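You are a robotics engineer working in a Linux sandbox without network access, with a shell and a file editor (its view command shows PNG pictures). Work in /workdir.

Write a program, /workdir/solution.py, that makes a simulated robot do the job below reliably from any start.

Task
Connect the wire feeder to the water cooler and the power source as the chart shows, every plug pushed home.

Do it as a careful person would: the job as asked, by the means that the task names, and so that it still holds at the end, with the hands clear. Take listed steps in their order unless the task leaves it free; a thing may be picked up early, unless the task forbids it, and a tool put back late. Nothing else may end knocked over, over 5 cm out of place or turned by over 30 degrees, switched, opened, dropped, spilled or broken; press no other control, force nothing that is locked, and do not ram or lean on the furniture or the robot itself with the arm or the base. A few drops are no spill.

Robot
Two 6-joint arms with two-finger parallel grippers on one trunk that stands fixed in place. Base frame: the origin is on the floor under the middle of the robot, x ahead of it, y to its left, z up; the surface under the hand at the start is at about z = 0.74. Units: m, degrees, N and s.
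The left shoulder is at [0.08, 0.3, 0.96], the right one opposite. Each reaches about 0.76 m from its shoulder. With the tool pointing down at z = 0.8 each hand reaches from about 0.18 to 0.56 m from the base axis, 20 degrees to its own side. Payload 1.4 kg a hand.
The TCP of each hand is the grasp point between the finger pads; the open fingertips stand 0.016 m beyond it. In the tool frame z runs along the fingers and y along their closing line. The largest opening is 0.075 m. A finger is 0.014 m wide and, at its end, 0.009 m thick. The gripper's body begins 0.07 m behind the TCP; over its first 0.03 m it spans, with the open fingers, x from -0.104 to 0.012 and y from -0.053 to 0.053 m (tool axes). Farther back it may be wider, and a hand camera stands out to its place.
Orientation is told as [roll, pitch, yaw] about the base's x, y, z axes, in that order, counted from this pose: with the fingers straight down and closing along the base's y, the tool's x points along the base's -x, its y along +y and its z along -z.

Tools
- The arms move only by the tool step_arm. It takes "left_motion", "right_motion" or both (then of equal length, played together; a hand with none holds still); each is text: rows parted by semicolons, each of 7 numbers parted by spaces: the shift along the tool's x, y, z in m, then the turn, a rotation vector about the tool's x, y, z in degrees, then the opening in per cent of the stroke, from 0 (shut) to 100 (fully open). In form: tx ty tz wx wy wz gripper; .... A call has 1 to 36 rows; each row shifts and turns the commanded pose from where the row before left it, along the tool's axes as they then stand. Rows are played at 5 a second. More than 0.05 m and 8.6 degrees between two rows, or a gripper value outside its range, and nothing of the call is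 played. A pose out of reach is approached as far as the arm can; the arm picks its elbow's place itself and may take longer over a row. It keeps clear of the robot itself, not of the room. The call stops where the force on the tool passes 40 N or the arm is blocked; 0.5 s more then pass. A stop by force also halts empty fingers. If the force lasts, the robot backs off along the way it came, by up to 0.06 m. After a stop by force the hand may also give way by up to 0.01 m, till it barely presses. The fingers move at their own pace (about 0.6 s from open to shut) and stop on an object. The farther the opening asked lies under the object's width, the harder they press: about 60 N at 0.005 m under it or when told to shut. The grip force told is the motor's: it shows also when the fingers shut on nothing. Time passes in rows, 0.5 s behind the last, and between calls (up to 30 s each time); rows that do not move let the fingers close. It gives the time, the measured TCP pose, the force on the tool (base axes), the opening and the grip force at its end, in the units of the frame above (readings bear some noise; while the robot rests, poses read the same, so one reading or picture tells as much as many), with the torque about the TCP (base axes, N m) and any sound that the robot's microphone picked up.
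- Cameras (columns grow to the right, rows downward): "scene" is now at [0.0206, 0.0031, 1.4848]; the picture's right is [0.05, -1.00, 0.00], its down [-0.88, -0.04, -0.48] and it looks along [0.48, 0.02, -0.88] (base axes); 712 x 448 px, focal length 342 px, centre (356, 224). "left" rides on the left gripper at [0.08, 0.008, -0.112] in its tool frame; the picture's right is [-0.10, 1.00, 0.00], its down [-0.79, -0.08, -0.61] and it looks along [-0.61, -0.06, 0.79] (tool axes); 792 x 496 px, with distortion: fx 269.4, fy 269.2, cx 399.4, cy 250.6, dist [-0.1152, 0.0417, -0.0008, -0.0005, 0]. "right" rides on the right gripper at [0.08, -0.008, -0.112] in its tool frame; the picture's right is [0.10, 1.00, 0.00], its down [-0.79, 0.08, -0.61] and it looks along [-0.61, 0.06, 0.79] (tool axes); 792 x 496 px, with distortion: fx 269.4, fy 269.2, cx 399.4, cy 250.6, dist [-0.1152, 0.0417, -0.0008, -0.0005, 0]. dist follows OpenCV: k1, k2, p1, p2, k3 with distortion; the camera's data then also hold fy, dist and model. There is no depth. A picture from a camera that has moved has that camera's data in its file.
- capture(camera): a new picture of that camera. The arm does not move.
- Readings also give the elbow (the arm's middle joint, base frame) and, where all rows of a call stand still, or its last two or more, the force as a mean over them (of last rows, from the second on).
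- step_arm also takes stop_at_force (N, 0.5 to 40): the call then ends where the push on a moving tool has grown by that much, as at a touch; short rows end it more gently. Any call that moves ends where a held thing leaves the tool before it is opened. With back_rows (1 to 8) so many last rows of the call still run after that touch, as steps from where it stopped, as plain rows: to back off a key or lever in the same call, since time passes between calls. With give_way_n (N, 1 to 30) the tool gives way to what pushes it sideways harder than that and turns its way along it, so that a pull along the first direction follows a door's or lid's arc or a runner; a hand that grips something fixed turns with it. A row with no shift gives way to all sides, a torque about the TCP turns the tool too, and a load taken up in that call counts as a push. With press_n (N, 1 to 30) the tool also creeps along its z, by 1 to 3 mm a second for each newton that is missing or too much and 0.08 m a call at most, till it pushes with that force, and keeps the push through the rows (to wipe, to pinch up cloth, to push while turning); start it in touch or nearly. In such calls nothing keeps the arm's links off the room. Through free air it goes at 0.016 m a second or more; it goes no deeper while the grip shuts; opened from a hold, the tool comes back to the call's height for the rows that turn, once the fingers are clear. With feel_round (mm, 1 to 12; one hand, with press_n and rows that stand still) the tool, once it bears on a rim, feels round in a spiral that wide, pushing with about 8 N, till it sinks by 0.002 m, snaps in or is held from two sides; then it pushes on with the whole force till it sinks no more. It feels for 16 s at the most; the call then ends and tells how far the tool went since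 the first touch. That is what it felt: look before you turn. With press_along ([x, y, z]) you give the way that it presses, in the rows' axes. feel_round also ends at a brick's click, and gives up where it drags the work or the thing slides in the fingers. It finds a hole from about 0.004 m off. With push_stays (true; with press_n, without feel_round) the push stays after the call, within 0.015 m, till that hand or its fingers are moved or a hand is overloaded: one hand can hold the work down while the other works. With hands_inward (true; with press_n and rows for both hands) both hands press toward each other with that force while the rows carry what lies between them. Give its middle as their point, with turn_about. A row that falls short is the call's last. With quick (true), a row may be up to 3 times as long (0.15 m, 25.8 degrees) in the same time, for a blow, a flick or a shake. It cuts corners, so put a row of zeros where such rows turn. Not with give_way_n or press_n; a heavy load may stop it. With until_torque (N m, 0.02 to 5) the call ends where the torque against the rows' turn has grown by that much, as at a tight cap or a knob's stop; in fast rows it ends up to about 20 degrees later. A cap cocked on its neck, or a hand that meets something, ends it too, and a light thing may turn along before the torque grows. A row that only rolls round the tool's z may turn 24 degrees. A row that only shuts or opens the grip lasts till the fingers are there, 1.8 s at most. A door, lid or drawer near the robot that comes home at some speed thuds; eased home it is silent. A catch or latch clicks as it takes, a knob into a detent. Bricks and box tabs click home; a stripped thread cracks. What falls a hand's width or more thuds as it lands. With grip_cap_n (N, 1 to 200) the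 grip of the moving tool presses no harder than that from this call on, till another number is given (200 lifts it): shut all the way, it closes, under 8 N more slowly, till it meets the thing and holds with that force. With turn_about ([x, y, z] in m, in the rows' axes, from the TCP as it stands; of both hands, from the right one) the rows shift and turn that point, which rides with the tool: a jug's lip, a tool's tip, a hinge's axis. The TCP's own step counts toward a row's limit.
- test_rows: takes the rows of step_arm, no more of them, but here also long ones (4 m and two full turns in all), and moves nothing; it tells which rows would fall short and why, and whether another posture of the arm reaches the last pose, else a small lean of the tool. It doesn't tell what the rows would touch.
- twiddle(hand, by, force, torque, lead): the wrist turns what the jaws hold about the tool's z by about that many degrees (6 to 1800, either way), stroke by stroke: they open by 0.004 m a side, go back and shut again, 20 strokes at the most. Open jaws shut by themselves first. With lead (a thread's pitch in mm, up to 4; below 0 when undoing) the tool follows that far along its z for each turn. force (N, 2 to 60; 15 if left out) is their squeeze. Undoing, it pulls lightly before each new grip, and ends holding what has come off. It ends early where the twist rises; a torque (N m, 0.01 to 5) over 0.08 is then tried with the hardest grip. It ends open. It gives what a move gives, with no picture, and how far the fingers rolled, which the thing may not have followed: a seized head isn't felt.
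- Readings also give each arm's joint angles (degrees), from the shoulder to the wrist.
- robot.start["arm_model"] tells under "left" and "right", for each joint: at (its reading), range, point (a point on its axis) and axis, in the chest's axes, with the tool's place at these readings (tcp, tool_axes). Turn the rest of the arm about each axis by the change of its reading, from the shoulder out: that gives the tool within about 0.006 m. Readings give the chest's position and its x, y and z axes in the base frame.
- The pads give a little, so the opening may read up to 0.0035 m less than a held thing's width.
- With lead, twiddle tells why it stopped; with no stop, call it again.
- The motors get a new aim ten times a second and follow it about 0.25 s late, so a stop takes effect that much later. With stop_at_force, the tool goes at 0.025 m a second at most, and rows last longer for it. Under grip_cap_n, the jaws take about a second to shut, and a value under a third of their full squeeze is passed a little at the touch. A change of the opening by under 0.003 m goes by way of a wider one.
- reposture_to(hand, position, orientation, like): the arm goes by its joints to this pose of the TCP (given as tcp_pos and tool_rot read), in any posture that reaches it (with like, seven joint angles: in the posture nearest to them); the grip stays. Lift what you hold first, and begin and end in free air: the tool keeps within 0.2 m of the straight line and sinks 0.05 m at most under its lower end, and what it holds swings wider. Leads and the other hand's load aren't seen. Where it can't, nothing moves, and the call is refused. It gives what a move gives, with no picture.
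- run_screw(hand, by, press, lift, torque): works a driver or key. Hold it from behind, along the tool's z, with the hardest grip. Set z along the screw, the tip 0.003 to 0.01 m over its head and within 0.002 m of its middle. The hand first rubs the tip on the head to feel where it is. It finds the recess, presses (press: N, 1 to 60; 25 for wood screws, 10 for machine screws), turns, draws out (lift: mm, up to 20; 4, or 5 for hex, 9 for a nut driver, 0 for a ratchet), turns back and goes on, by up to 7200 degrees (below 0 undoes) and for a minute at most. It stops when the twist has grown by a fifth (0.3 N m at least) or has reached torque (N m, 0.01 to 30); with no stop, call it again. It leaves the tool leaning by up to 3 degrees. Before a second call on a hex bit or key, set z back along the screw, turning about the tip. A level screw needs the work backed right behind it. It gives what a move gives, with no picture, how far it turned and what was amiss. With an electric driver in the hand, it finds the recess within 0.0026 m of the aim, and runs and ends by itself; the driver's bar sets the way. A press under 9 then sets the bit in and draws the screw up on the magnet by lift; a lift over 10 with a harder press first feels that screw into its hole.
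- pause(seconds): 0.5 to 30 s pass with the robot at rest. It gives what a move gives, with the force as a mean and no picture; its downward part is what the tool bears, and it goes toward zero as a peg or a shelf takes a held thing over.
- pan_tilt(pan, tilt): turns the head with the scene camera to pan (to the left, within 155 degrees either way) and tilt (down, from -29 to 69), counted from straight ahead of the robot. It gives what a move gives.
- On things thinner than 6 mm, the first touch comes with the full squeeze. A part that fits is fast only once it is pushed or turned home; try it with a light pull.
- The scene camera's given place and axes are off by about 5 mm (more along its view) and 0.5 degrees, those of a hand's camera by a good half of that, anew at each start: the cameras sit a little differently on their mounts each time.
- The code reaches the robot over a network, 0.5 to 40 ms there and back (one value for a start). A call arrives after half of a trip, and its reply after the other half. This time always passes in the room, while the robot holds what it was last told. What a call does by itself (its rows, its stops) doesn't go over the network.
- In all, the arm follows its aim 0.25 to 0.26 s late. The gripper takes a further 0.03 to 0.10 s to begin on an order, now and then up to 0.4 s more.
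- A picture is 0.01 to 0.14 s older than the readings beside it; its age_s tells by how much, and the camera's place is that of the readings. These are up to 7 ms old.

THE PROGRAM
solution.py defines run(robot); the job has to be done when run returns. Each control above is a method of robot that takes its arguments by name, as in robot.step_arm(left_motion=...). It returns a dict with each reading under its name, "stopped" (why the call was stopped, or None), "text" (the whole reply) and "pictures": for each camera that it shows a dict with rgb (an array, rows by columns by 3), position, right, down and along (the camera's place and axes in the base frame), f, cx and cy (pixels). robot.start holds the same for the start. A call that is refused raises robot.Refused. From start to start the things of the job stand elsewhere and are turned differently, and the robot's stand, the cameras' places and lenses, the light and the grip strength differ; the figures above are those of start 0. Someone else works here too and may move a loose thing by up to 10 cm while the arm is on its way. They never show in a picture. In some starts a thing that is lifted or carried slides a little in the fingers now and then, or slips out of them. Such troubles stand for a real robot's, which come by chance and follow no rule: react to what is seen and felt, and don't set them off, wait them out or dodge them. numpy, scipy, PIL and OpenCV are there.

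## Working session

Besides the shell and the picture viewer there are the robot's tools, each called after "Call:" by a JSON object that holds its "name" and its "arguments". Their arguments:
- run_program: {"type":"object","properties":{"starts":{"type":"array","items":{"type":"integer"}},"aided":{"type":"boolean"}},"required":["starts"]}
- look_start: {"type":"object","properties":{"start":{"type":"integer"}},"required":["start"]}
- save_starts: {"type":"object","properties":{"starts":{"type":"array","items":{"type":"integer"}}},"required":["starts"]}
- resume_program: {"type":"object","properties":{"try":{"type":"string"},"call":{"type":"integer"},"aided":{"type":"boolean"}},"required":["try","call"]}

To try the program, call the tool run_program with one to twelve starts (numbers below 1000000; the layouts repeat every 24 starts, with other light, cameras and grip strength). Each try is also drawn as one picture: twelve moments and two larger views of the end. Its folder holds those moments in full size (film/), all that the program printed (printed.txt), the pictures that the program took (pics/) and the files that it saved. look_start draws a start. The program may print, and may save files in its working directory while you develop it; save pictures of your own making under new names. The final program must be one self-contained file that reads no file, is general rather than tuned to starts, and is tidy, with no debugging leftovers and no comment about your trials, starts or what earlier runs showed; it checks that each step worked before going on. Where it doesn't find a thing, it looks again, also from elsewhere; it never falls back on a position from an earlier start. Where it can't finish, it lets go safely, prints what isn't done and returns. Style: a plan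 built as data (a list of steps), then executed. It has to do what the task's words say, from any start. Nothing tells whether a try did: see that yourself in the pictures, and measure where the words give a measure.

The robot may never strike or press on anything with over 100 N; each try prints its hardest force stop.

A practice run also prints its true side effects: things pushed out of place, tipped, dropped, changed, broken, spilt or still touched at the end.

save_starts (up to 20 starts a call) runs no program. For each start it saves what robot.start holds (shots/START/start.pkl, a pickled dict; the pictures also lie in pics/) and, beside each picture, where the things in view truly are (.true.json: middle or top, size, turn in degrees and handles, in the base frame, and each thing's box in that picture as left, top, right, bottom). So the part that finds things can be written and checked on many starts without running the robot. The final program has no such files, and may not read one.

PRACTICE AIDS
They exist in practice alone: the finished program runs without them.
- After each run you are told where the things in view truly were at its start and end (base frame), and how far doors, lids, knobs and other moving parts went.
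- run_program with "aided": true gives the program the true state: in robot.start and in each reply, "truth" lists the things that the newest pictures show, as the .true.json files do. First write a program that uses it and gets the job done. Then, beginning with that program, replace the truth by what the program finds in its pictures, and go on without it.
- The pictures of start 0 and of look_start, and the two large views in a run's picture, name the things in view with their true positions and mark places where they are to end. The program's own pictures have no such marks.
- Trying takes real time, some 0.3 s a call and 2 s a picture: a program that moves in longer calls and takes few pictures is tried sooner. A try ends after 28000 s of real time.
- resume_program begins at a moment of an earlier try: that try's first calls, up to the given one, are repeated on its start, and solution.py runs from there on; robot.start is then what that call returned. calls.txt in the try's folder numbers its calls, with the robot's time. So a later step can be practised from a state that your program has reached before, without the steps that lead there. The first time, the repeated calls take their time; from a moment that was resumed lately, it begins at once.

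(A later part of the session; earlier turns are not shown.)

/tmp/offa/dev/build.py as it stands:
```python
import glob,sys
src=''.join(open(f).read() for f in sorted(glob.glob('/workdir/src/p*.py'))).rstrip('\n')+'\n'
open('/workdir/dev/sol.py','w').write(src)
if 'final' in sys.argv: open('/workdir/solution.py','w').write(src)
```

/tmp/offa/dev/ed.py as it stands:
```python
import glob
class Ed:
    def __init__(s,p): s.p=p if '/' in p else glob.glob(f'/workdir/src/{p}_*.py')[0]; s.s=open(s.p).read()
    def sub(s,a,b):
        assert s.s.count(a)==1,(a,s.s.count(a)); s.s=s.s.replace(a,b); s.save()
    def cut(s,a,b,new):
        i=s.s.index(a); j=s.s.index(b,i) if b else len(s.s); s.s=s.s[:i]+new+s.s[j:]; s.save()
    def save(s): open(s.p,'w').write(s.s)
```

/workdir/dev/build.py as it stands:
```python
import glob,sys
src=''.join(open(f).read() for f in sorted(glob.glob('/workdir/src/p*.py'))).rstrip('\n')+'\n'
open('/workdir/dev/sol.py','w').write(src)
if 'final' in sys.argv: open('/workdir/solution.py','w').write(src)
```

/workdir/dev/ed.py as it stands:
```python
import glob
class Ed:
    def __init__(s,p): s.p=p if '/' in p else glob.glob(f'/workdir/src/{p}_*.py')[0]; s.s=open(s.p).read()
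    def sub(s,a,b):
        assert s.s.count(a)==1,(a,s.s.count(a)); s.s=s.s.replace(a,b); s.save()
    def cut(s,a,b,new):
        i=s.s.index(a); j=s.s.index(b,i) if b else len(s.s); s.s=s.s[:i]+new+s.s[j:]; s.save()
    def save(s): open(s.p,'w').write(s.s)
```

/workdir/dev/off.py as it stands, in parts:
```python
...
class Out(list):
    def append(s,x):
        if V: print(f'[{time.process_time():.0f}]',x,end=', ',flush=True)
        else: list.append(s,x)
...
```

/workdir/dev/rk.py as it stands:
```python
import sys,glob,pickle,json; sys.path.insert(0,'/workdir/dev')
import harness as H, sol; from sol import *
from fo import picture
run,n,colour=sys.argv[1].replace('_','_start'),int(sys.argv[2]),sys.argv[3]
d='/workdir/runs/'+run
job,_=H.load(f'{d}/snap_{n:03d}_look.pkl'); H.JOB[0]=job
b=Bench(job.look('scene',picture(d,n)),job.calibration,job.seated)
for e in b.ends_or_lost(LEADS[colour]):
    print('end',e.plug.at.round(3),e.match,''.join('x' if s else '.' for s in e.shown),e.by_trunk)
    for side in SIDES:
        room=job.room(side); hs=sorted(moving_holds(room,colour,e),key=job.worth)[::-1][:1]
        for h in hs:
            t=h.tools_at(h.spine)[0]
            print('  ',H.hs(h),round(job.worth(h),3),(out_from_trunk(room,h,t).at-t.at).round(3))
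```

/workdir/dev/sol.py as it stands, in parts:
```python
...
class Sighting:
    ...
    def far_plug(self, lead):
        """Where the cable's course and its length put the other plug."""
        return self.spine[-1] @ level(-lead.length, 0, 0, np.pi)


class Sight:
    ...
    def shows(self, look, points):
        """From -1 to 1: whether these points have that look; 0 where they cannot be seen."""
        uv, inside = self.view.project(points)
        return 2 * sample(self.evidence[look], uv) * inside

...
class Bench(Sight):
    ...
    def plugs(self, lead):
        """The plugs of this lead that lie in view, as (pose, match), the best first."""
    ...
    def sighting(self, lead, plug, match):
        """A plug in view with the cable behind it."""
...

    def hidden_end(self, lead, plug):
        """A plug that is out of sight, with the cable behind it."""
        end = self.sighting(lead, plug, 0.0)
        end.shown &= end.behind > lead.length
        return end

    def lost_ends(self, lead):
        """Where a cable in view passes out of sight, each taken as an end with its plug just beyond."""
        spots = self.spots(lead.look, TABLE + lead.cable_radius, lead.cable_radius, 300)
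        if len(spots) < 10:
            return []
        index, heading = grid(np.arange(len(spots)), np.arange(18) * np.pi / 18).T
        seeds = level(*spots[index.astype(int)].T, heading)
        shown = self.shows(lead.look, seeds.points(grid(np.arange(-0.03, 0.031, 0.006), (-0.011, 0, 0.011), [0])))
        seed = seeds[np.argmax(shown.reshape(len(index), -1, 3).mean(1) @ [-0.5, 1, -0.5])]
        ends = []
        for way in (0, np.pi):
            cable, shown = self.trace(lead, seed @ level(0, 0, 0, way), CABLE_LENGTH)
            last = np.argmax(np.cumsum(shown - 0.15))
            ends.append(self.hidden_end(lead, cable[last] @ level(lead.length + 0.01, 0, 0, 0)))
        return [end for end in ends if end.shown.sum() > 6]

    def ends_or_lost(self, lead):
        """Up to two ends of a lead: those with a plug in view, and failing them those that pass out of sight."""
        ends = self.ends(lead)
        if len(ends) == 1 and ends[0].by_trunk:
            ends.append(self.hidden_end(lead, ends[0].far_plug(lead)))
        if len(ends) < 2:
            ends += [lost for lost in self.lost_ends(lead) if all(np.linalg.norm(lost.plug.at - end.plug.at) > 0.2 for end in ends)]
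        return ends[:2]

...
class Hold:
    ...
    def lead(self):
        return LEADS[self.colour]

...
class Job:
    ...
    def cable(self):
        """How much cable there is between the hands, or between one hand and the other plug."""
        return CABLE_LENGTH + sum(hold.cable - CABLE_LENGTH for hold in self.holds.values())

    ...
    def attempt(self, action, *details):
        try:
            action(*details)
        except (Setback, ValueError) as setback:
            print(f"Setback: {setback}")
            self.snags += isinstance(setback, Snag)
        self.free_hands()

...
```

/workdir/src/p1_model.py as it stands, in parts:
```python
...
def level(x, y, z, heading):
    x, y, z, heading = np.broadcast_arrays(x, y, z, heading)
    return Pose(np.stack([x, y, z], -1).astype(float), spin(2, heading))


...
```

```bash
cd /workdir; for s in 70 94 22; do echo == $s; grep -vE 'tips|   \||look' runs/042_start$s/log.txt | cut -c1-125 | head -42; done
```

```text
== 70
[9 25s] arms ['left', 'right'] mounted {'left', 'right'}
[9 25s] == black real 34
[16 52s] hold R 9/-6@-54 s154 flip l-20 r0 m-7 match 0.44 T(5 -0.5 2.0) tilt 83
[18 60s] aimed [0.2 6.1] -1.7 
[21 65s] shut 0.0099 F [-2.2 -1.9  5.6] tool err [3.5 4.6 5.7] [1.  2.1 0.4]
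[22 66s] hoist R
[22 66s] carry R 14/-39@-88 h6
[23 72s] carry R 14/-41@-85 h46 r60
[24 77s] !! Setback: a move was stopped in row 18 (right hand): the force on the tool passed its limit at 43 N (the readings 
[24 77s] hoist R
[24 77s] carry R 14/-39@-88 h6
[25 82s] carry R 14/-44@-85 h46 r60
[26 87s] !! Setback: a move was stopped in row 19 (right hand): the force on the tool passed its limit at 41 N (the readings 
[26 87s] hoist R
[26 87s] carry R 14/-39@-88 h6
[27 92s] !! Setback: the right arm fell short
[27 92s] hoist R
[27 92s] carry R 14/-39@-88 h6
[28 96s] carry R 14/-42@-85 h46 r60
[29 101s] !! Setback: a move was stopped in row 21 (right hand): the force on the tool passed its limit at 40 N (the readings
[29 101s] !! The black lead is caught, and the right hand gives it up.
[38 128s] nohold [('6/+38@95', np.float64(-0.22), 7)]
[38 128s] !! Setback: the black lead is not in view and in reach
Traceback (most recent call last):
  File "/workdir/dev/harness.py", line 112, in g
    try: action(*a)
         ~~~~~~^^^^
  File "/workdir/dev/harness.py", line 38, in g
    r=f(self,*a,**k)
  File "/workdir/dev/sol.py", line 2407, in next_move
    self.pick_up(colour)
    ~~~~~~~~~~~~^^^^^^^^
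  File "/workdir/dev/sol.py", line 2180, in pick_up
    hold, ends = self.choose_hold(colour)
                 ~~~~~~~~~~~~~~~~^^^^^^^^
  File "/workdir/dev/harness.py", line 38, in g
    r=f(self,*a,**k)
  File "/workdir/dev/sol.py", line 2121, in choose_hold
    holds = [hold for end in ends for side in self.arms for hold in moving_holds(self.room(side), colour, end)]
                                                                    ~~~~~~~~~~~~^^^^^^^^^^^^^^^^^^^^^^^^^^^^^^
  File "/workdir/dev/sol.py", line 1559, in moving_holds
    gap = room_to_grasp(room, tools, radius)
== 94
[9 26s] arms ['left', 'right'] mounted {'right', 'left'}
[9 26s] == black real 35
[16 51s] hold L 25/+15@125 s106 flip l0 r0 m9 match 0.00 T(-444 -24.5 10.0) tilt 83
[18 58s] aimed [-1.1  7.2] 8.4 
[21 64s] shut 0.0095 F [ 1.  -0.1  3.5] tool err [ 0.  -1.4 -0.3] [-0.1  0.4  0. ]
[22 65s] hoist L
[22 65s] carry L 13/-11@20 h60 dip-20 r-120
[24 79s] take R
[26 84s] fit 1 m0.04 moved [-29.3 -26.9 -71.7] [-2.2  0.5] tilt 2.2 b0.4  T(-52 8.9 81.6) tilt 8
[26 84s] fit 1 m0.31 moved [-44.2 136.8 -49.1] [ 3.5 15.3] tilt 15.1 b0.9  T(-83 -138.8 53.2) tilt 8
[28 89s] fit 1 m0.39 moved [  0.7   0.2 -22.1] [-0.5 12.4] tilt 11.8 b-0.5  T(-73 -153.7 89.3) tilt 8
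[28 89s] fit 1 m0.28 moved [-40.1 141.6 -56.7] [ 0.3 13.9] tilt 13.4 b-0.5  T(-82 -144.2 71.5) tilt 8
[30 94s] fit 1 m0.32 moved [  9.  -12.1   8.8] [ 0.4 11.7] tilt 11.1 b-0.3  T(-81 -150.2 78.0) tilt 8
[30 94s] fit 1 m0.30 moved [-36.  145.1 -65.1] [-2.9  8.8] tilt 8.8 b-1.3  T(-70 -154.7 82.1) tilt 8
[32 99s] fit 1 m0.40 moved [  3.5   0.7 -14.5] [ 4.2 13.2] tilt 13.3 b0.3  T(-95 -155.5 87.9) tilt 8
[32 99s] fit 1 m0.28 moved [-39.8 137.6 -52.7] [ 1.4 11. ] tilt 10.5 b-3.8  T(-76 -144.7 65.2) tilt 8
[34 104s] fit 1 m0.36 moved [  2.9 -11.3   5.8] [ 0.2 12.2] tilt 11.6 b0.7  T(-88 -155.4 90.1) tilt 8
[34 104s] fit 1 m0.29 moved [-40.6 141.6 -60. ] [-4.1  9.5] tilt 9.8 b-0.7  T(-65 -151.3 78.0) tilt 8
[36 109s] fit 1 m0.35 moved [ 0.6 -9.1  0.2] [ 0.2 10.8] tilt 10.2 b-0.3  T(-84 -157.1 90.2) tilt 8
[36 109s] fit 1 m0.27 moved [-38.3 136.9 -50.8] [-6.   8.1] tilt 9.6 b0.2  T(-61 -148.1 70.4) tilt 8
[36 109s] carry L 26/-22@-1 h57 dip-20 r-121
[38 115s] fit 1 m-0.00 moved [ -0.1 -31.5 -16.4] [ 2.2 -0.6] tilt 2.5 b0.3  T(-52 -142.0 59.7) tilt 8
[38 115s] fit 1 m0.28 moved [-40.  135.3 -48.9] [ 0.  11.8] tilt 11.2 b-2.4  T(-74 -299.5 94.1) tilt 8
[40 119s] fit 1 m0.38 moved [  8.    8.3 -26.9] [-1.5 11.9] tilt 11.4 b0.2  T(-80 -312.8 122.8) tilt 8
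[40 119s] fit 1 m0.29 moved [-37.2 142.7 -60.2] [-1.2 12.4] tilt 11.9 b-2.5  T(-78 -303.8 106.9) tilt 8
[42 123s] fit 1 m0.36 moved [ 4.1 -7.  -3.4] [-3.  10.6] tilt 10.4 b-0.7  T(-73 -315.8 126.3) tilt 8
[42 123s] fit 1 m0.76 moved [ -53.7 -153.    55.2] [ 2.8 -4.7] tilt 6.0 b0.2  T(6 -17.6 -9.3) tilt 8
[42 123s] hangs [28. 18.  6.]
[48 131s] fit 3 m-0.49 moved [ 24.6 -11.3 -16.1] [11.5 -0.8] tilt 12.4 b-0.1 TTT T(-120 -306.1 120.5) tilt 8
[48 131s] !! Setback: the plug does not hang still
[50 139s] hoist L
[50 139s] carry L 5/-16@5 h58 r-105
[51 143s] take R
[53 148s] fit 1 m0.94 moved [-43.9 -22.7 -38.3] [  7.2 -11.2] tilt 14.0 b1.3  T(-50 -3.7 47.5) tilt 9
[55 151s] fit 1 m0.85 moved [-4.8  3.  29.5] [  5.4 -13.4] tilt 15.1 b1.7  T(-42 -2.0 25.1) tilt 10
[57 155s] fit 1 m0.85 moved [ 2.   8.9 -0.7] [ 12.3 -11.4] tilt 17.3 b0.0  T(-47 -2.7 23.9) tilt 10
[59 158s] fit 1 m0.91 moved [  8.9   5.5 -10.3] [ 11.8 -12.3] tilt 17.6 b0.6  T(-58 -3.8 41.4) tilt 10
[61 162s] fit 1 m0.89 moved [-4.7 10.6 12.9] [ 15.1 -12.6] tilt 20.2 b2.0  T(-52 -4.7 35.3) tilt 10
[63 165s] fit 1 m0.90 moved [ 0.2  9.1 15.3] [ 17.6 -12.6] tilt 22.1 b2.5  T(-50 -4.4 29.1) tilt 10
[63 165s] carry L 1/-19@5 h53 r-106
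[65 169s] fit 1 m0.93 moved [-34.4  21.6  54.1] [ 3.5 -6.2] tilt 7.8 b-1.3  T(0 0.9 3.2) tilt 9
[67 172s] fit 1 m0.90 moved [-4.5 -4.4  3.7] [ 5.5 -8.2] tilt 10.5 b-0.3  T(2 1.0 0.9) tilt 11
== 22
[9 25s] arms ['left', 'right'] mounted {'right', 'left'}
[9 25s] == black real 35
[16 51s] hold L 24/+13@130 s118 flip l0 r0 m8 match 0.00 T(83 3.2 8.0) tilt 90
[18 57s] aimed [-0.   2.9] 0.3 
[21 62s] shut 0.0096 F [ 0.8  0.2 -0.4] tool err [ 1.5 -1.2  1.6] [-0.   0.1  0.3]
[22 64s] hoist L
[22 64s] carry L 8/-9@35 h57 r-105
[24 76s] take R
[26 81s] fit 1 m1.01 moved [-14.1 -25.6 -68.3] [  0.1 -11.1] tilt 11.9 b3.9  T(-79 -5.2 96.0) tilt 12
[28 84s] fit 1 m1.03 moved [ 7.6  7.5 -5.5] [-1.6 -5.3] tilt 6.3 b2.3  T(-83 4.7 104.1) tilt 12
[30 88s] fit 1 m0.97 moved [-20.4   9.1  24.5] [ 4.5 -9.4] tilt 10.9 b3.4  T(-71 -4.0 70.9) tilt 12
[32 91s] fit 1 m1.03 moved [-10.2   6.4  23.4] [ 2.9 -9.2] tilt 10.3 b0.5  T(-57 -1.6 53.1) tilt 12
[34 95s] fit 1 m0.95 moved [-17.6   9.6  24.1] [  8.9 -11.1] tilt 14.7 b2.1  T(-40 -3.2 27.9) tilt 12
[36 98s] fit 1 m0.92 moved [-11.9   9.3  22.7] [ 13.6 -11.5] tilt 18.0 b1.2  T(-26 -2.0 11.7) tilt 12
[38 102s] fit 1 m0.99 moved [11.1  7.   6.2] [  9.9 -10.8] tilt 15.0 b0.1  T(-35 -2.4 15.1) tilt 12
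[40 105s] fit 1 m0.99 moved [ 5.5  8.1 -8.7] [  8.6 -10. ] tilt 13.6 b-0.2  T(-41 -3.2 30.8) tilt 12
[42 108s] fit 1 m0.92 moved [-4.9  5.9 17.4] [ 10.4 -12.4] tilt 16.5 b2.3  T(-34 -2.2 19.5) tilt 12
[44 112s] fit 1 m0.95 moved [ 0.3 10.9  8.6] [13.2 -9.6] tilt 16.5 b1.9  T(-33 -2.6 16.9) tilt 12
[46 115s] fit 1 m0.89 moved [-1.2  5.8 18.1] [20.2 -9.7] tilt 22.4 b-1.0  T(-29 -1.2 5.5) tilt 12
[48 118s] fit 1 m0.90 moved [1.2 7.5 9.4] [ 13.2 -11.9] tilt 18.0 b1.3  T(-28 -2.6 14.0) tilt 12
[49 121s] !! Setback: the plug keeps swinging
[50 126s] hoist L
[50 126s] carry L 14/-4@50 h57 r-75
[51 130s] take R
[53 135s] fit 1 m0.26 moved [-35.1 -11.2 -49.5] [  5.5 -18.9] tilt 20.2 b-0.2  T(-56 -19.1 60.4) tilt 12
[53 135s] fit 1 m0.41 moved [-30.3 137.7 -67.6] [1.2 9.2] tilt 8.5 b0.1  T(-83 -138.4 82.2) tilt 12
[55 139s] fit 1 m0.43 moved [ 1.8 -2.6 -5.1] [ 0.5 10.1] tilt 9.4 b0.1  T(-86 -140.8 89.0) tilt 12
[55 139s] fit 1 m0.46 moved [-34.1 133.8 -59.8] [ 4.8 10.5] tilt 10.8 b-1.7  T(-86 -132.9 70.0) tilt 12
[55 139s] carry L 22/-10@49 h57 r-76
[57 143s] fit 1 m0.39 moved [  3.4  74.1 -26.8] [ 2. 10.] tilt 9.5 b-2.3  T(-99 -212.2 104.2) tilt 12
[57 143s] fit 1 m0.46 moved [  5.6  83.6 -50.6] [2.8 7.4] tilt 7.1 b-1.8  T(-96 -225.4 126.9) tilt 12
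[59 147s] fit 1 m0.43 moved [ 8.1  2.7 -6.2] [-0.9  8.6] tilt 8.0 b-3.0  T(-99 -228.9 139.6) tilt 11
[59 147s] fit 1 m0.45 moved [  4.3  83.4 -47.2] [ 6.4 10.7] tilt 11.6 b-2.1  T(-113 -217.3 117.3) tilt 11
[59 147s] !! Setback: the hanging plug is out of reach
[60 154s] hoist L
[60 154s] carry L 10/-10@20 h57 r-105
[61 159s] take R
[63 164s] fit 1 m0.04 moved [-32.3 -39.8 -58.4] [-1.8 -0.2] tilt 2.1 b-0.2  T(-58 18.7 81.9) tilt 12
[63 164s] fit 1 m0.44 moved [ -18.6  146.9 -101. ] [3.3 7.3] tilt 7.2 b-1.1  T(-101 -156.6 117.6) tilt 12
[65 169s] fit 1 m0.45 moved [  7.1   6.5 -17.3] [0.3 7.3] tilt 6.5 b-1.2  T(-104 -168.9 142.6) tilt 12
[65 169s] fit 1 m0.41 moved [-20.2 144.9 -94.4] [-0.5  7.8] tilt 7.0 b-0.1  T(-93 -155.8 117.5) tilt 12
[67 173s] fit 1 m0.41 moved [ 3.5 -8.   6.5] [1.1 6.9] tilt 6.1 b-1.8  T(-107 -166.4 135.1) tilt 12
```

```bash
cd /workdir; grep -n "\.match" src/*.py; python3 - <<'E'
import sys; sys.path.insert(0,'dev')
from ed import Ed
e=Ed('p4')
e.sub('''    def hidden_end(self, lead, plug):
        """A plug that is out of sight, with the cable behind it."""
        end = self.sighting(lead, plug, 0.0)
        end.shown &= end.behind > lead.length
        return end
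''','''    def hidden_ends(self, lead, plugs, match):
        """Plugs that are out of sight, each with the cable behind it if that shows."""
        ends = [self.sighting(lead, plug, match) for plug in plugs]
        for end in ends:
            end.shown &= end.behind > lead.length
        return [end for end in ends if end.shown.sum() > 6]
''')
e.sub('''        ends = []
        for way in (0, np.pi):''','''        plugs = []
        for way in (0, np.pi):''')
e.sub('''            ends.append(self.hidden_end(lead, cable[last] @ level(lead.length + 0.01, 0, 0, 0)))
        return [end for end in ends if end.shown.sum() > 6]
''','''            plugs.append(cable[last] @ level(lead.length + 0.01, 0, 0, 0))
        return self.hidden_ends(lead, plugs, 0.0)
''')
e.sub('''            ends.append(self.hidden_end(lead, ends[0].far_plug(lead)))
''','''            ends += self.hidden_ends(lead, [ends[0].far_plug(lead)], ends[0].match / 2)
''')
E
python3 dev/build.py; cd dev;  python3 rk.py 041_70 10 black;  python3 rk.py 041_70 10 grey; python3 rk.py 041_72 24 black; grep -vE 'tips|   \||look|fit ' ../runs/042_start94/log.txt | cut -c1-125 | tail -42; grep -E '!!' ../runs/042_start22/log.txt ../runs/042_start72/log.txt| cut -c1-150
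```

```text
src/p4_leads.py:27:    match = sight.matcher(lead, pose_at(np.zeros((1, len(spread))))[0], 2 * spread[1] + 0.002)
src/p4_leads.py:53:        matchers = [(sight.matcher(lead, plugs[0], 0.008 * share), sight.matcher(cable, cables[0], 0.014 * share)) for sight in sights]
src/p4_leads.py:121:        return self.match - 0.3 * (1 - self.shown[self.behind > 0.085][:8].mean())
src/p7_job.py:270:        return hold.merit - 0.008 * alike * (1 + alike) - (alike > 2) - 0.04 * max(0.5 - hold.sighting.match, 0) - 0.008 * inward
src/p7_job.py:283:            if best and best.sighting.match > 0:
end [ 0.467 -0.137  0.753] 0.38041064 xxxxxx...x..xxxxxxxxx..xxxxxxxxxxxxxxx..... True
   L 6/-8@-59 s130 l40 r15 m-47 match 0.38 -0.059 [-0.129  0.     0.015]
   R 6/-8@-59 s130 flip l-20 r0 m-43 match 0.38 -0.048 [-0.129  0.     0.015]
end [0.11  0.35  0.745] 0.19020532 .........xxxxxxxxxxxxxxxx..xxxxxxxxxx..x..x False
   L 28/+18@136 s142 flip l-20 r0 m6 match 0.19 -0.006 [0.097 0.    0.015]
   R 29/+18@141 s130 flip l-20 r0 m1 match 0.19 -0.017 [0.042 0.    0.015]
end [0.359 0.165 0.752] 0.5941422 xxxx..xxxxxxxxxxxxxxxxxxxxxxx............ True
   L 17/-0@61 s122 flip l0 r0 m-44 match 0.59 -0.044 [-0.041  0.     0.015]
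   R 17/-0@61 s122 l0 r0 m-44 match 0.59 -0.052 [-0.097  0.     0.015]
end [ 0.12  -0.346  0.744] 0.2970711 ...............xxxxxxxxxxxxxxxxxxxxxxx... False
   L 25/-21@-104 s218 l40 r-15 m-9 match 0.30 -0.025 [0.09  0.    0.015]
   R 25/-21@-104 s218 flip l0 r15 m-8 match 0.30 -0.016 [0.077 0.    0.015]
end [0.218 0.316 0.753] 0.71194327 xxxxxxxxxxxxxxxxxxxxxxxxxxxxxxxxx.......... True
   L 28/+24@89 s34 flip l0 r-15 m9 match 0.71 0.009 [0.017 0.    0.015]
   R 28/+24@89 s34 l40 r15 m8 match 0.71 -0.0 [0.017 0.    0.015]
end [ 0.177 -0.288  0.745] 0.35597163 ...............xxxxxxxxxxxxxxxxxxxxxxxxxxxx True
   L 30/-13@-106 s202 l40 r-15 m-10 match 0.36 -0.023 [0.058 0.    0.015]
   R 30/-13@-106 s202 flip l0 r15 m-9 match 0.36 -0.014 [0.058 0.    0.015]
[50 139s] carry L 5/-16@5 h58 r-105
[51 143s] take R
[63 165s] carry L 1/-19@5 h53 r-106
[69 176s] !! Setback: the hanging plug is out of reach
[70 182s] hoist L
[70 182s] carry L 15/-7@65 h60 dip-20 r-75
[71 189s] take R
[75 198s] carry L 13/-10@65 h55 dip-20 r-76
[79 205s] hangs [-2. -1.  9.]
[89 219s] shut 0.0248
[89 219s] taken 0.0248 [-0.1  0.  -0.4]
[90 220s] letgo L
[90 220s] carry L 19/+7@80 h42 r-60 R 15/-20@-25 h42 r30
[91 225s] carry R 12/+6@-10 h68 dip-60 r45 L 21/+8@170 h34 dip60
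[94 235s] take L
[108 261s] hangs [3. 2. 1.]
[117 276s] shut 0.0247
[117 276s] taken 0.0247 [0.3 0.  1.4]
[118 278s] carry R 15/-24@-40 h42 r45 L 18/+12@50 h42 r-45
[119 282s] carry L 9/-6@-0 h6 R 20/-47@-88 h10
[121 285s] rise 3.3/1 T(1 -0.8 1.5) tilt 89 est 92
[123 287s] push Lf roll 0 held [ 0.2 -0.   4.7] T(1 -0.5 0.5) tilt 86
[147 320s] carry R 9/-30@1 h6 r35
[149 324s] rise 14.1/13 T(5 -0.4 -0.7) tilt 105 est 101
[149 324s] !! Setback: the plug has slid in the fingers
[149 324s] unplug
[149 324s] carry R 19/-49@-98 h7
[156 338s] shut 0.0248
[163 346s] letgo R
[163 346s] carry R 15/-24@-40 h42 r45 L 18/+12@50 h42 r-45
[164 349s] carry L 18/-17@-25 h68 dip-60 R 23/-17@-70 h22 dip75
[167 357s] take R
[171 362s] hangs [ 1.  0. -0.]
[181 374s] shut 0.0244
[181 374s] taken 0.0244 [ 0.   0.  -0.6]
[182 376s] carry L 18/+12@50 h42 r-45 R 15/-24@-40 h42 r45
[183 380s] carry L 9/-6@0 h6 R 18/-49@-88 h7
[185 384s] rise 5.5/7 T(0 -1.1 0.4) tilt 99 est 98
[187 385s] push Lf roll 0 held [-0.4 -0.   6.4] T(1 -1.1 0.5) tilt 94
[214 421s] carry R 9/-30@1 h6 r35
[216 426s] rise 3.8/4 T(6 -1.1 0.6) tilt 94 est 94
[218 428s] push Rp roll 50 held [ 0.  -0.   3.2] T(6 -1.9 1.9) tilt 90
../runs/042_start22/log.txt:[49 121s] !! Setback: the plug keeps swinging
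../runs/042_start22/log.txt:[59 147s] !! Setback: the hanging plug is out of reach
../runs/042_start22/log.txt:[77 199s] !! Setback: the hanging plug is out of reach
../runs/042_start22/log.txt:[87 232s] !! Setback: the hanging plug is out of reach
../runs/042_start22/log.txt:[89 239s] !! Setback: there is no clear way
../runs/042_start22/log.txt:[113 311s] !! Setback: the plug does not hang where it should
../runs/042_start72/log.txt:[21 64s] !! Setback: the black lead is not in view and in reach
../runs/042_start72/log.txt:[60 147s] !! Setback: the plug does not hang where it should
```

```bash
cd /workdir; cat > solution.py <<'E'
import sys; sys.path.insert(0,'/workdir/dev')
import harness, sol
def run(robot):
    def trial(job,colour):
        job.tried=[]
        for _ in range(4):
            if len(job.holds)<2: job.attempt(job.next_move,colour)
        print(colour,len(job.holds))
    sol.Job.trial=trial
    sol.make_plan=lambda:[('get_bearings',),('trial','black'),('lay_all_down',),('trial','grey')]
    harness.judge=lambda job:''
    harness.run(robot,1,420)
E
```

```text
(no output)
```

Call:
{"name": "run_program", "arguments": {"starts": [70,94,22], "aided": true}}

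```text
start 70: the program ran to its end; ended at 268 s after 122 calls; force stops 0; side effects: hook grey lead a is still touched; hook grey lead is still touched; picture: runs/043_start70/film.png
truly, at the start (base frame, m): blue hose middle [0.388, 0.17, 0.747]; blue plug middle [0.354, 0.416, 0.749], turned -170.0 degrees; blue plug middle [0.407, -0.077, 0.749], turned 0.0 degrees; red hose middle [0.309, 0.022, 0.747]; red plug middle [0.3, 0.27, 0.749], turned -175.0 degrees; red plug middle [0.309, -0.226, 0.749], turned -11.0 degrees; green hose middle [0.322, -0.115, 0.748]; green plug middle [0.365, 0.124, 0.75], turned -48.0 degrees; green plug middle [0.345, -0.36, 0.749], turned -169.0 degrees; grey lead middle [0.232, -0.089, 0.748]; grey plug middle [0.345, 0.134, 0.752], turned -32.0 degrees; grey plug middle [0.164, -0.328, 0.752], turned 174.0 degrees; black lead middle [0.301, 0.11, 0.757]; black plug middle [0.142, 0.317, 0.753], turned 36.0 degrees; black plug middle [0.448, -0.105, 0.755], turned -145.0 degrees; water cooler middle [0.554, 0.294, 0.861], turned -91.0 degrees
truly, at the end (base frame, m): blue hose middle [0.386, 0.17, 0.746]; blue plug middle [0.349, 0.415, 0.749], turned -169.0 degrees; blue plug middle [0.402, -0.077, 0.749], turned 0.0 degrees; red hose middle [0.311, 0.022, 0.748]; red plug middle [0.3, 0.27, 0.749], turned -179.0 degrees; red plug middle [0.318, -0.225, 0.75], turned -15.0 degrees; green hose middle [0.327, -0.114, 0.748]; green plug middle [0.364, 0.126, 0.749], turned 177.0 degrees; green plug middle [0.342, -0.361, 0.749], turned 4.0 degrees; grey lead middle [0.285, -0.15, 1.16]; grey plug middle [0.27, -0.178, 0.932], turned -124.0 degrees; grey plug middle [0.424, -0.126, 1.296],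 turned 84.0 degrees; black lead middle [0.311, -0.13, 0.755]; black plug middle [0.337, 0.129, 0.755], turned -156.0 degrees; black plug middle [0.313, -0.391, 0.753], turned 5.0 degrees; power source middle [0.592, -0.252, 0.871], turned -94.0 degrees
black 2
grey 2
seated 0 missing  setbacks 3 real 381 cpu 77

start 94: the program ran to its end; ended at 241 s after 119 calls; force stops 0; side effects: hook grey lead a is still touched; hook grey lead is still touched; picture: runs/043_start94/film.png
truly, at the start (base frame, m): blue hose middle [0.388, 0.17, 0.747]; blue plug middle [0.354, 0.416, 0.749], turned -170.0 degrees; blue plug middle [0.407, -0.077, 0.749], turned 0.0 degrees; red hose middle [0.309, 0.022, 0.747]; red plug middle [0.3, 0.27, 0.749], turned -175.0 degrees; red plug middle [0.309, -0.226, 0.749], turned -11.0 degrees; green hose middle [0.322, -0.115, 0.748]; green plug middle [0.365, 0.124, 0.75], turned -48.0 degrees; green plug middle [0.345, -0.36, 0.749], turned -169.0 degrees; grey lead middle [0.232, -0.089, 0.748]; grey plug middle [0.345, 0.134, 0.752], turned -32.0 degrees; grey plug middle [0.164, -0.328, 0.752], turned 174.0 degrees; black lead middle [0.301, 0.11, 0.757]; black plug middle [0.142, 0.317, 0.753], turned 36.0 degrees; black plug middle [0.448, -0.105, 0.755], turned -145.0 degrees; water cooler middle [0.554, 0.294, 0.861], turned -91.0 degrees
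truly, at the end (base frame, m): blue hose middle [0.386, 0.17, 0.746]; blue plug middle [0.349, 0.415, 0.749], turned -170.0 degrees; blue plug middle [0.402, -0.077, 0.749], turned 0.0 degrees; red hose middle [0.308, -0.019, 0.747]; red plug middle [0.292, 0.229, 0.749], turned -178.0 degrees; red plug middle [0.325, -0.266, 0.75], turned -18.0 degrees; green hose middle [0.324, -0.174, 0.747]; green plug middle [0.309, 0.073, 0.749], turned -12.0 degrees; green plug middle [0.364, -0.418, 0.749], turned -170.0 degrees; grey lead middle [0.286, -0.159, 1.155]; grey plug middle [0.266, -0.194, 0.933], turned -168.0 degrees; grey plug middle [0.416, -0.176, 1.274], turned 80.0 degrees; black lead middle [0.316, -0.161, 0.752]; black plug middle [0.349, 0.097, 0.753], turned 171.0 degrees; black plug middle [0.323, -0.421, 0.753], turned 5.0 degrees; power source middle [0.592, -0.252, 0.871], turned -94.0 degrees
black 2
grey 2
seated 0 missing  setbacks 2 real 347 cpu 64

start 22: the program ran to its end; ended at 244 s after 110 calls; force stops 0; side effects: hook grey lead a is still touched; hook grey lead is still touched; picture: runs/043_start22/film.png
truly, at the start (base frame, m): blue hose middle [0.388, 0.17, 0.747]; blue plug middle [0.354, 0.416, 0.749], turned -170.0 degrees; blue plug middle [0.407, -0.077, 0.749], turned 0.0 degrees; red hose middle [0.309, 0.022, 0.747]; red plug middle [0.3, 0.27, 0.749], turned -175.0 degrees; red plug middle [0.309, -0.226, 0.749], turned -11.0 degrees; green hose middle [0.322, -0.115, 0.748]; green plug middle [0.365, 0.124, 0.75], turned -48.0 degrees; green plug middle [0.345, -0.36, 0.749], turned -169.0 degrees; grey lead middle [0.232, -0.089, 0.748]; grey plug middle [0.345, 0.134, 0.752],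 turned -32.0 degrees; grey plug middle [0.164, -0.328, 0.752], turned 174.0 degrees; black lead middle [0.301, 0.11, 0.757]; black plug middle [0.142, 0.317, 0.753], turned 36.0 degrees; black plug middle [0.448, -0.105, 0.755], turned -145.0 degrees; water cooler middle [0.554, 0.294, 0.861], turned -91.0 degrees
truly, at the end (base frame, m): blue hose middle [0.386, 0.17, 0.746]; blue plug middle [0.349, 0.415, 0.749], turned -169.0 degrees; blue plug middle [0.402, -0.077, 0.749], turned 0.0 degrees; red hose middle [0.32, 0.027, 0.747]; red plug middle [0.297, 0.273, 0.749], turned -171.0 degrees; red plug middle [0.304, -0.218, 0.749], turned -23.0 degrees; green hose middle [0.328, -0.11, 0.748]; green plug middle [0.365, 0.135, 0.75], turned -28.0 degrees; green plug middle [0.326, -0.357, 0.749], turned -174.0 degrees; grey lead middle [0.3, -0.072, 1.142]; grey plug middle [0.302, 0.035, 0.957], turned 94.0 degrees; grey plug middle [0.347, -0.25, 1.155], turned 130.0 degrees; black lead middle [0.239, -0.172, 0.748]; black plug middle [0.294, 0.083, 0.753], turned -14.0 degrees; black plug middle [0.198, -0.43, 0.753], turned 173.0 degrees; wire feeder middle [0.606, 0.033, 0.861], turned -95.0 degrees
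black 2
grey 2
seated 0 missing  setbacks 2 real 376 cpu 72
```

```bash
cd /workdir; for s in 70 94 22; do echo == $s; grep -E 'hold|hangs|!!|taken' runs/043_start$s/log.txt | cut -c1-125; done; cp -r src old/src21; cat dev/build.py; sed -n 1,40p src/p1_model.py
```

```text
== 70
[10 23s] hold L 28/+17@136 s142 flip l-20 r0 m6 match 0.19 T(-517 82.1 10.0) tilt 83
[38 88s] !! Setback: the hanging plug is out of reach
[48 116s] hangs [-2. -3.  1.]
[58 131s] taken 0.0254 [-0.   0.  -0.6]
[75 178s] hold R 25/-26@-106 s170 flip l-20 r15 m-2 match 0.32 T(-0 15.0 7.5) tilt 90
[80 191s] !! Setback: the fingers did not close on it alone
[84 197s] hold R 24/-22@-104 s206 flip l0 r15 m-6 match 0.32 T(-1 10.6 7.5) tilt 90
[89 209s] !! Setback: the fingers did not close on it alone
[93 215s] hold L 25/-26@-104 s170 l40 r-15 m-3 match 0.34 T(-2 11.1 7.5) tilt 90
[112 256s] hangs [ 0.  3. -0.]
[121 267s] taken 0.0222 [-0.   0.  -0.7]
== 94
[10 24s] hold L 28/+17@133 s142 flip l-20 r0 m6 match 0.25 T(-518 64.8 10.0) tilt 83
[41 86s] hangs [ 1. -6.  5.]
[51 99s] taken 0.0247 [ 0.4  0.  -0.3]
[68 141s] hold R 25/-26@-113 s170 flip l-20 r15 m-2 match 0.32 T(-6 37.2 7.5) tilt 91
[73 154s] !! Setback: the fingers did not close on it alone
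[77 160s] hold R 24/-22@-108 s206 flip l0 r15 m-6 match 0.32 T(-3 25.5 7.5) tilt 91
[82 172s] !! Setback: the fingers did not close on it alone
[86 177s] hold L 25/-25@-103 s182 l40 r-15 m-4 match 0.34 T(-4 27.5 7.5) tilt 91
[109 228s] hangs [ 0.  2. -1.]
[118 239s] taken 0.0226 [-1.7  0.  -0.1]
== 22
[10 24s] hold L 28/+17@134 s142 flip l-20 r0 m6 match 0.17 T(-520 32.2 10.0) tilt 83
[29 72s] !! Setback: the hanging plug is out of reach
[47 108s] hangs [-1. -4.  3.]
[57 122s] taken 0.0246 [-0.2  0.  -0. ]
[74 168s] hold R 24/-24@-105 s182 flip l0 r15 m-14 match 0.29 T(-10 28.7 8.5) tilt 94
[93 213s] !! Setback: the hanging plug is out of reach
[99 229s] hangs [ 3. -1.  1.]
[109 242s] taken 0.0216 [-1.3  0.  -0. ]
import glob,sys
src=''.join(open(f).read() for f in sorted(glob.glob('/workdir/src/p*.py'))).rstrip('\n')+'\n'
open('/workdir/dev/sol.py','w').write(src)
if 'final' in sys.argv: open('/workdir/solution.py','w').write(src)
"""Connect the wire feeder to the water cooler and the power source as the chart shows.

The job is a list of steps (see make_plan). Each lead is picked up and hoisted so that it hangs free; each
hand takes one plug while it hangs, and the plugs are felt into their sockets and pushed till they click.

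The arms' readings are some degrees off, so every picture of the machines' front panels also refines a
calibration, and all planning is done in the calibrated frame. Lengths are in metres and angles in radians.
"""
from contextlib import suppress
from dataclasses import dataclass, field, replace

import cv2
import numpy as np
from scipy.ndimage import maximum_filter1d, median_filter
from scipy.sparse.csgraph import dijkstra
from scipy.spatial.transform import Rotation

MM = 1e-3
DEG = np.pi / 180
UP = np.array([0.0, 0.0, 1.0])

# ------------------------------------------------------------------------------ the things

TABLE = 0.74
SOCKET_ROW = TABLE + 0.055
WALL = 0.32  # from the middle of the cooler to the bench's left end

# The chart: each lead joins two sockets, which are ringed in its colour.
CHART = {
    "blue": (("feeder", "IN"), ("cooler", "OUT")),
    "red": (("feeder", "OUT"), ("cooler", "IN")),
    "green": (("feeder", "GAS"), ("power", "GAS")),
    "grey": (("feeder", "CTRL"), ("power", "CTRL")),
    "black": (("feeder", "PLUS"), ("power", "PLUS")),
}


@dataclass
class Design:
    """A machine. Places on its front panel are in mm: to the right of its middle, and above its
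```

```bash
cd /workdir; for s in 70 94; do echo == $s; grep -E 'hold|aimed|BLIND|shut|   \|' runs/043_start$s/log.txt | cut -c1-145 | tail -11; done; grep -n "^LEADS" -A8 src/p1_model.py; grep -E 'aimed|shut' runs/043_start22/log.txt
```

```text
== 70
[79 190s]    | stopped in row 8 (right hand): the force on the tool changed by as much as was asked; the commanded pose now lies on the
[80 191s] shut 0.0003 F [-1.  -0.1 -0.2] tool err [2.6 2.6 9.2] [0.2 0.2 0.1]
[84 197s] hold R 24/-22@-104 s206 flip l0 r15 m-6 match 0.32 T(-1 10.6 7.5) tilt 90
[86 204s] aimed [-0.  -0.1] -1.0 
[88 208s]    | stopped in row 8 (right hand): the force on the tool changed by as much as was asked; the commanded pose now lies on the
[89 209s] shut 0.0 F [-0.4  0.7  1.3] tool err [ 3.4  3.4 10.7] [0.2 0.5 0.2]
[93 215s] hold L 25/-26@-104 s170 l40 r-15 m-3 match 0.34 T(-2 11.1 7.5) tilt 90
[95 221s] aimed [-0.2 -5.8] -1.9 
[97 225s]    | left hand out of reach, approached as far as the arm can: row 8 (row 8: the arm would meet the robot's body; short by 0.
[98 226s] shut 0.0069 F [3.5 1.  7.3] tool err [0.4 1.  5. ] [-0.2 -0.5  0.1]
[121 267s] shut 0.0222
== 94
[70 148s] aimed [ 0.2 -1.5] 7.5 
[72 152s]    | stopped in row 8 (right hand): the force on the tool changed by as much as was asked; the commanded pose now lies on the
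[73 154s] shut 0.0 F [ 0.9  0.6 -0.9] tool err [1.2 2.8 7.9] [0.1 0.6 0.1]
[77 160s] hold R 24/-22@-108 s206 flip l0 r15 m-6 match 0.32 T(-3 25.5 7.5) tilt 91
[79 166s] aimed [ 0.1 -0.9] 4.7 
[81 170s]    | stopped in row 8 (right hand): the force on the tool changed by as much as was asked; the commanded pose now lies on the
[82 172s] shut 0.0 F [-0.6  0.   1.2] tool err [2.7 1.2 7.3] [-0.4  0.2  0.1]
[86 177s] hold L 25/-25@-103 s182 l40 r-15 m-4 match 0.34 T(-4 27.5 7.5) tilt 91
[88 185s] aimed [-0.  -4.1] -0.0 
[91 191s] shut 0.0063 F [1.2 1.9 8.2] tool err [ 0.6 -0.6  2.1] [ 0.  -0.3 -0.2]
[118 239s] shut 0.0226
103:LEADS = {
104-    "blue": hose("blue"),
105-    "red": hose("red"),
106-    "green": hose("green"),
107-    "grey": Lead(((0, 14, 8.5, 8.5, "neutral"), (14, 46, 11.7, 11.7, "light"), (46, 62, 8.5, 6, "dark"),
108-                  (62, 74, 4.5, 4.5, "light")), 12 * MM, 9.2 * MM, 14 * MM, 50 * MM, 48.5 * DEG),
109-    "black": Lead(((0, 20, 6, 6, "brass"), (20, 64, 12.5, 12.5, "dark"), (64, 82, 9.7, 6.5, "dark"),
110-                   (82, 94, 5, 5, "dark")), 13 * MM, 12.6 * MM, 20 * MM, 62 * MM, 46 * DEG),
111-}
[12 30s] aimed [-0.   0.9] 2.9 
[15 35s] shut 0.0095 F [ 0.  -0.8  0.8] tool err [ 1.2 -1.5  2.1] [-0.  -0.  -0.3]
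[57 122s] shut 0.0246
[76 174s] aimed [ 0.  -1.5] 0.5 
[79 179s] shut 0.0065 F [-0.1 -1.3  1.4] tool err [ 1.5 -2.   1.1] [-0.2  0.4 -0.2]
[109 242s] shut 0.0216
```

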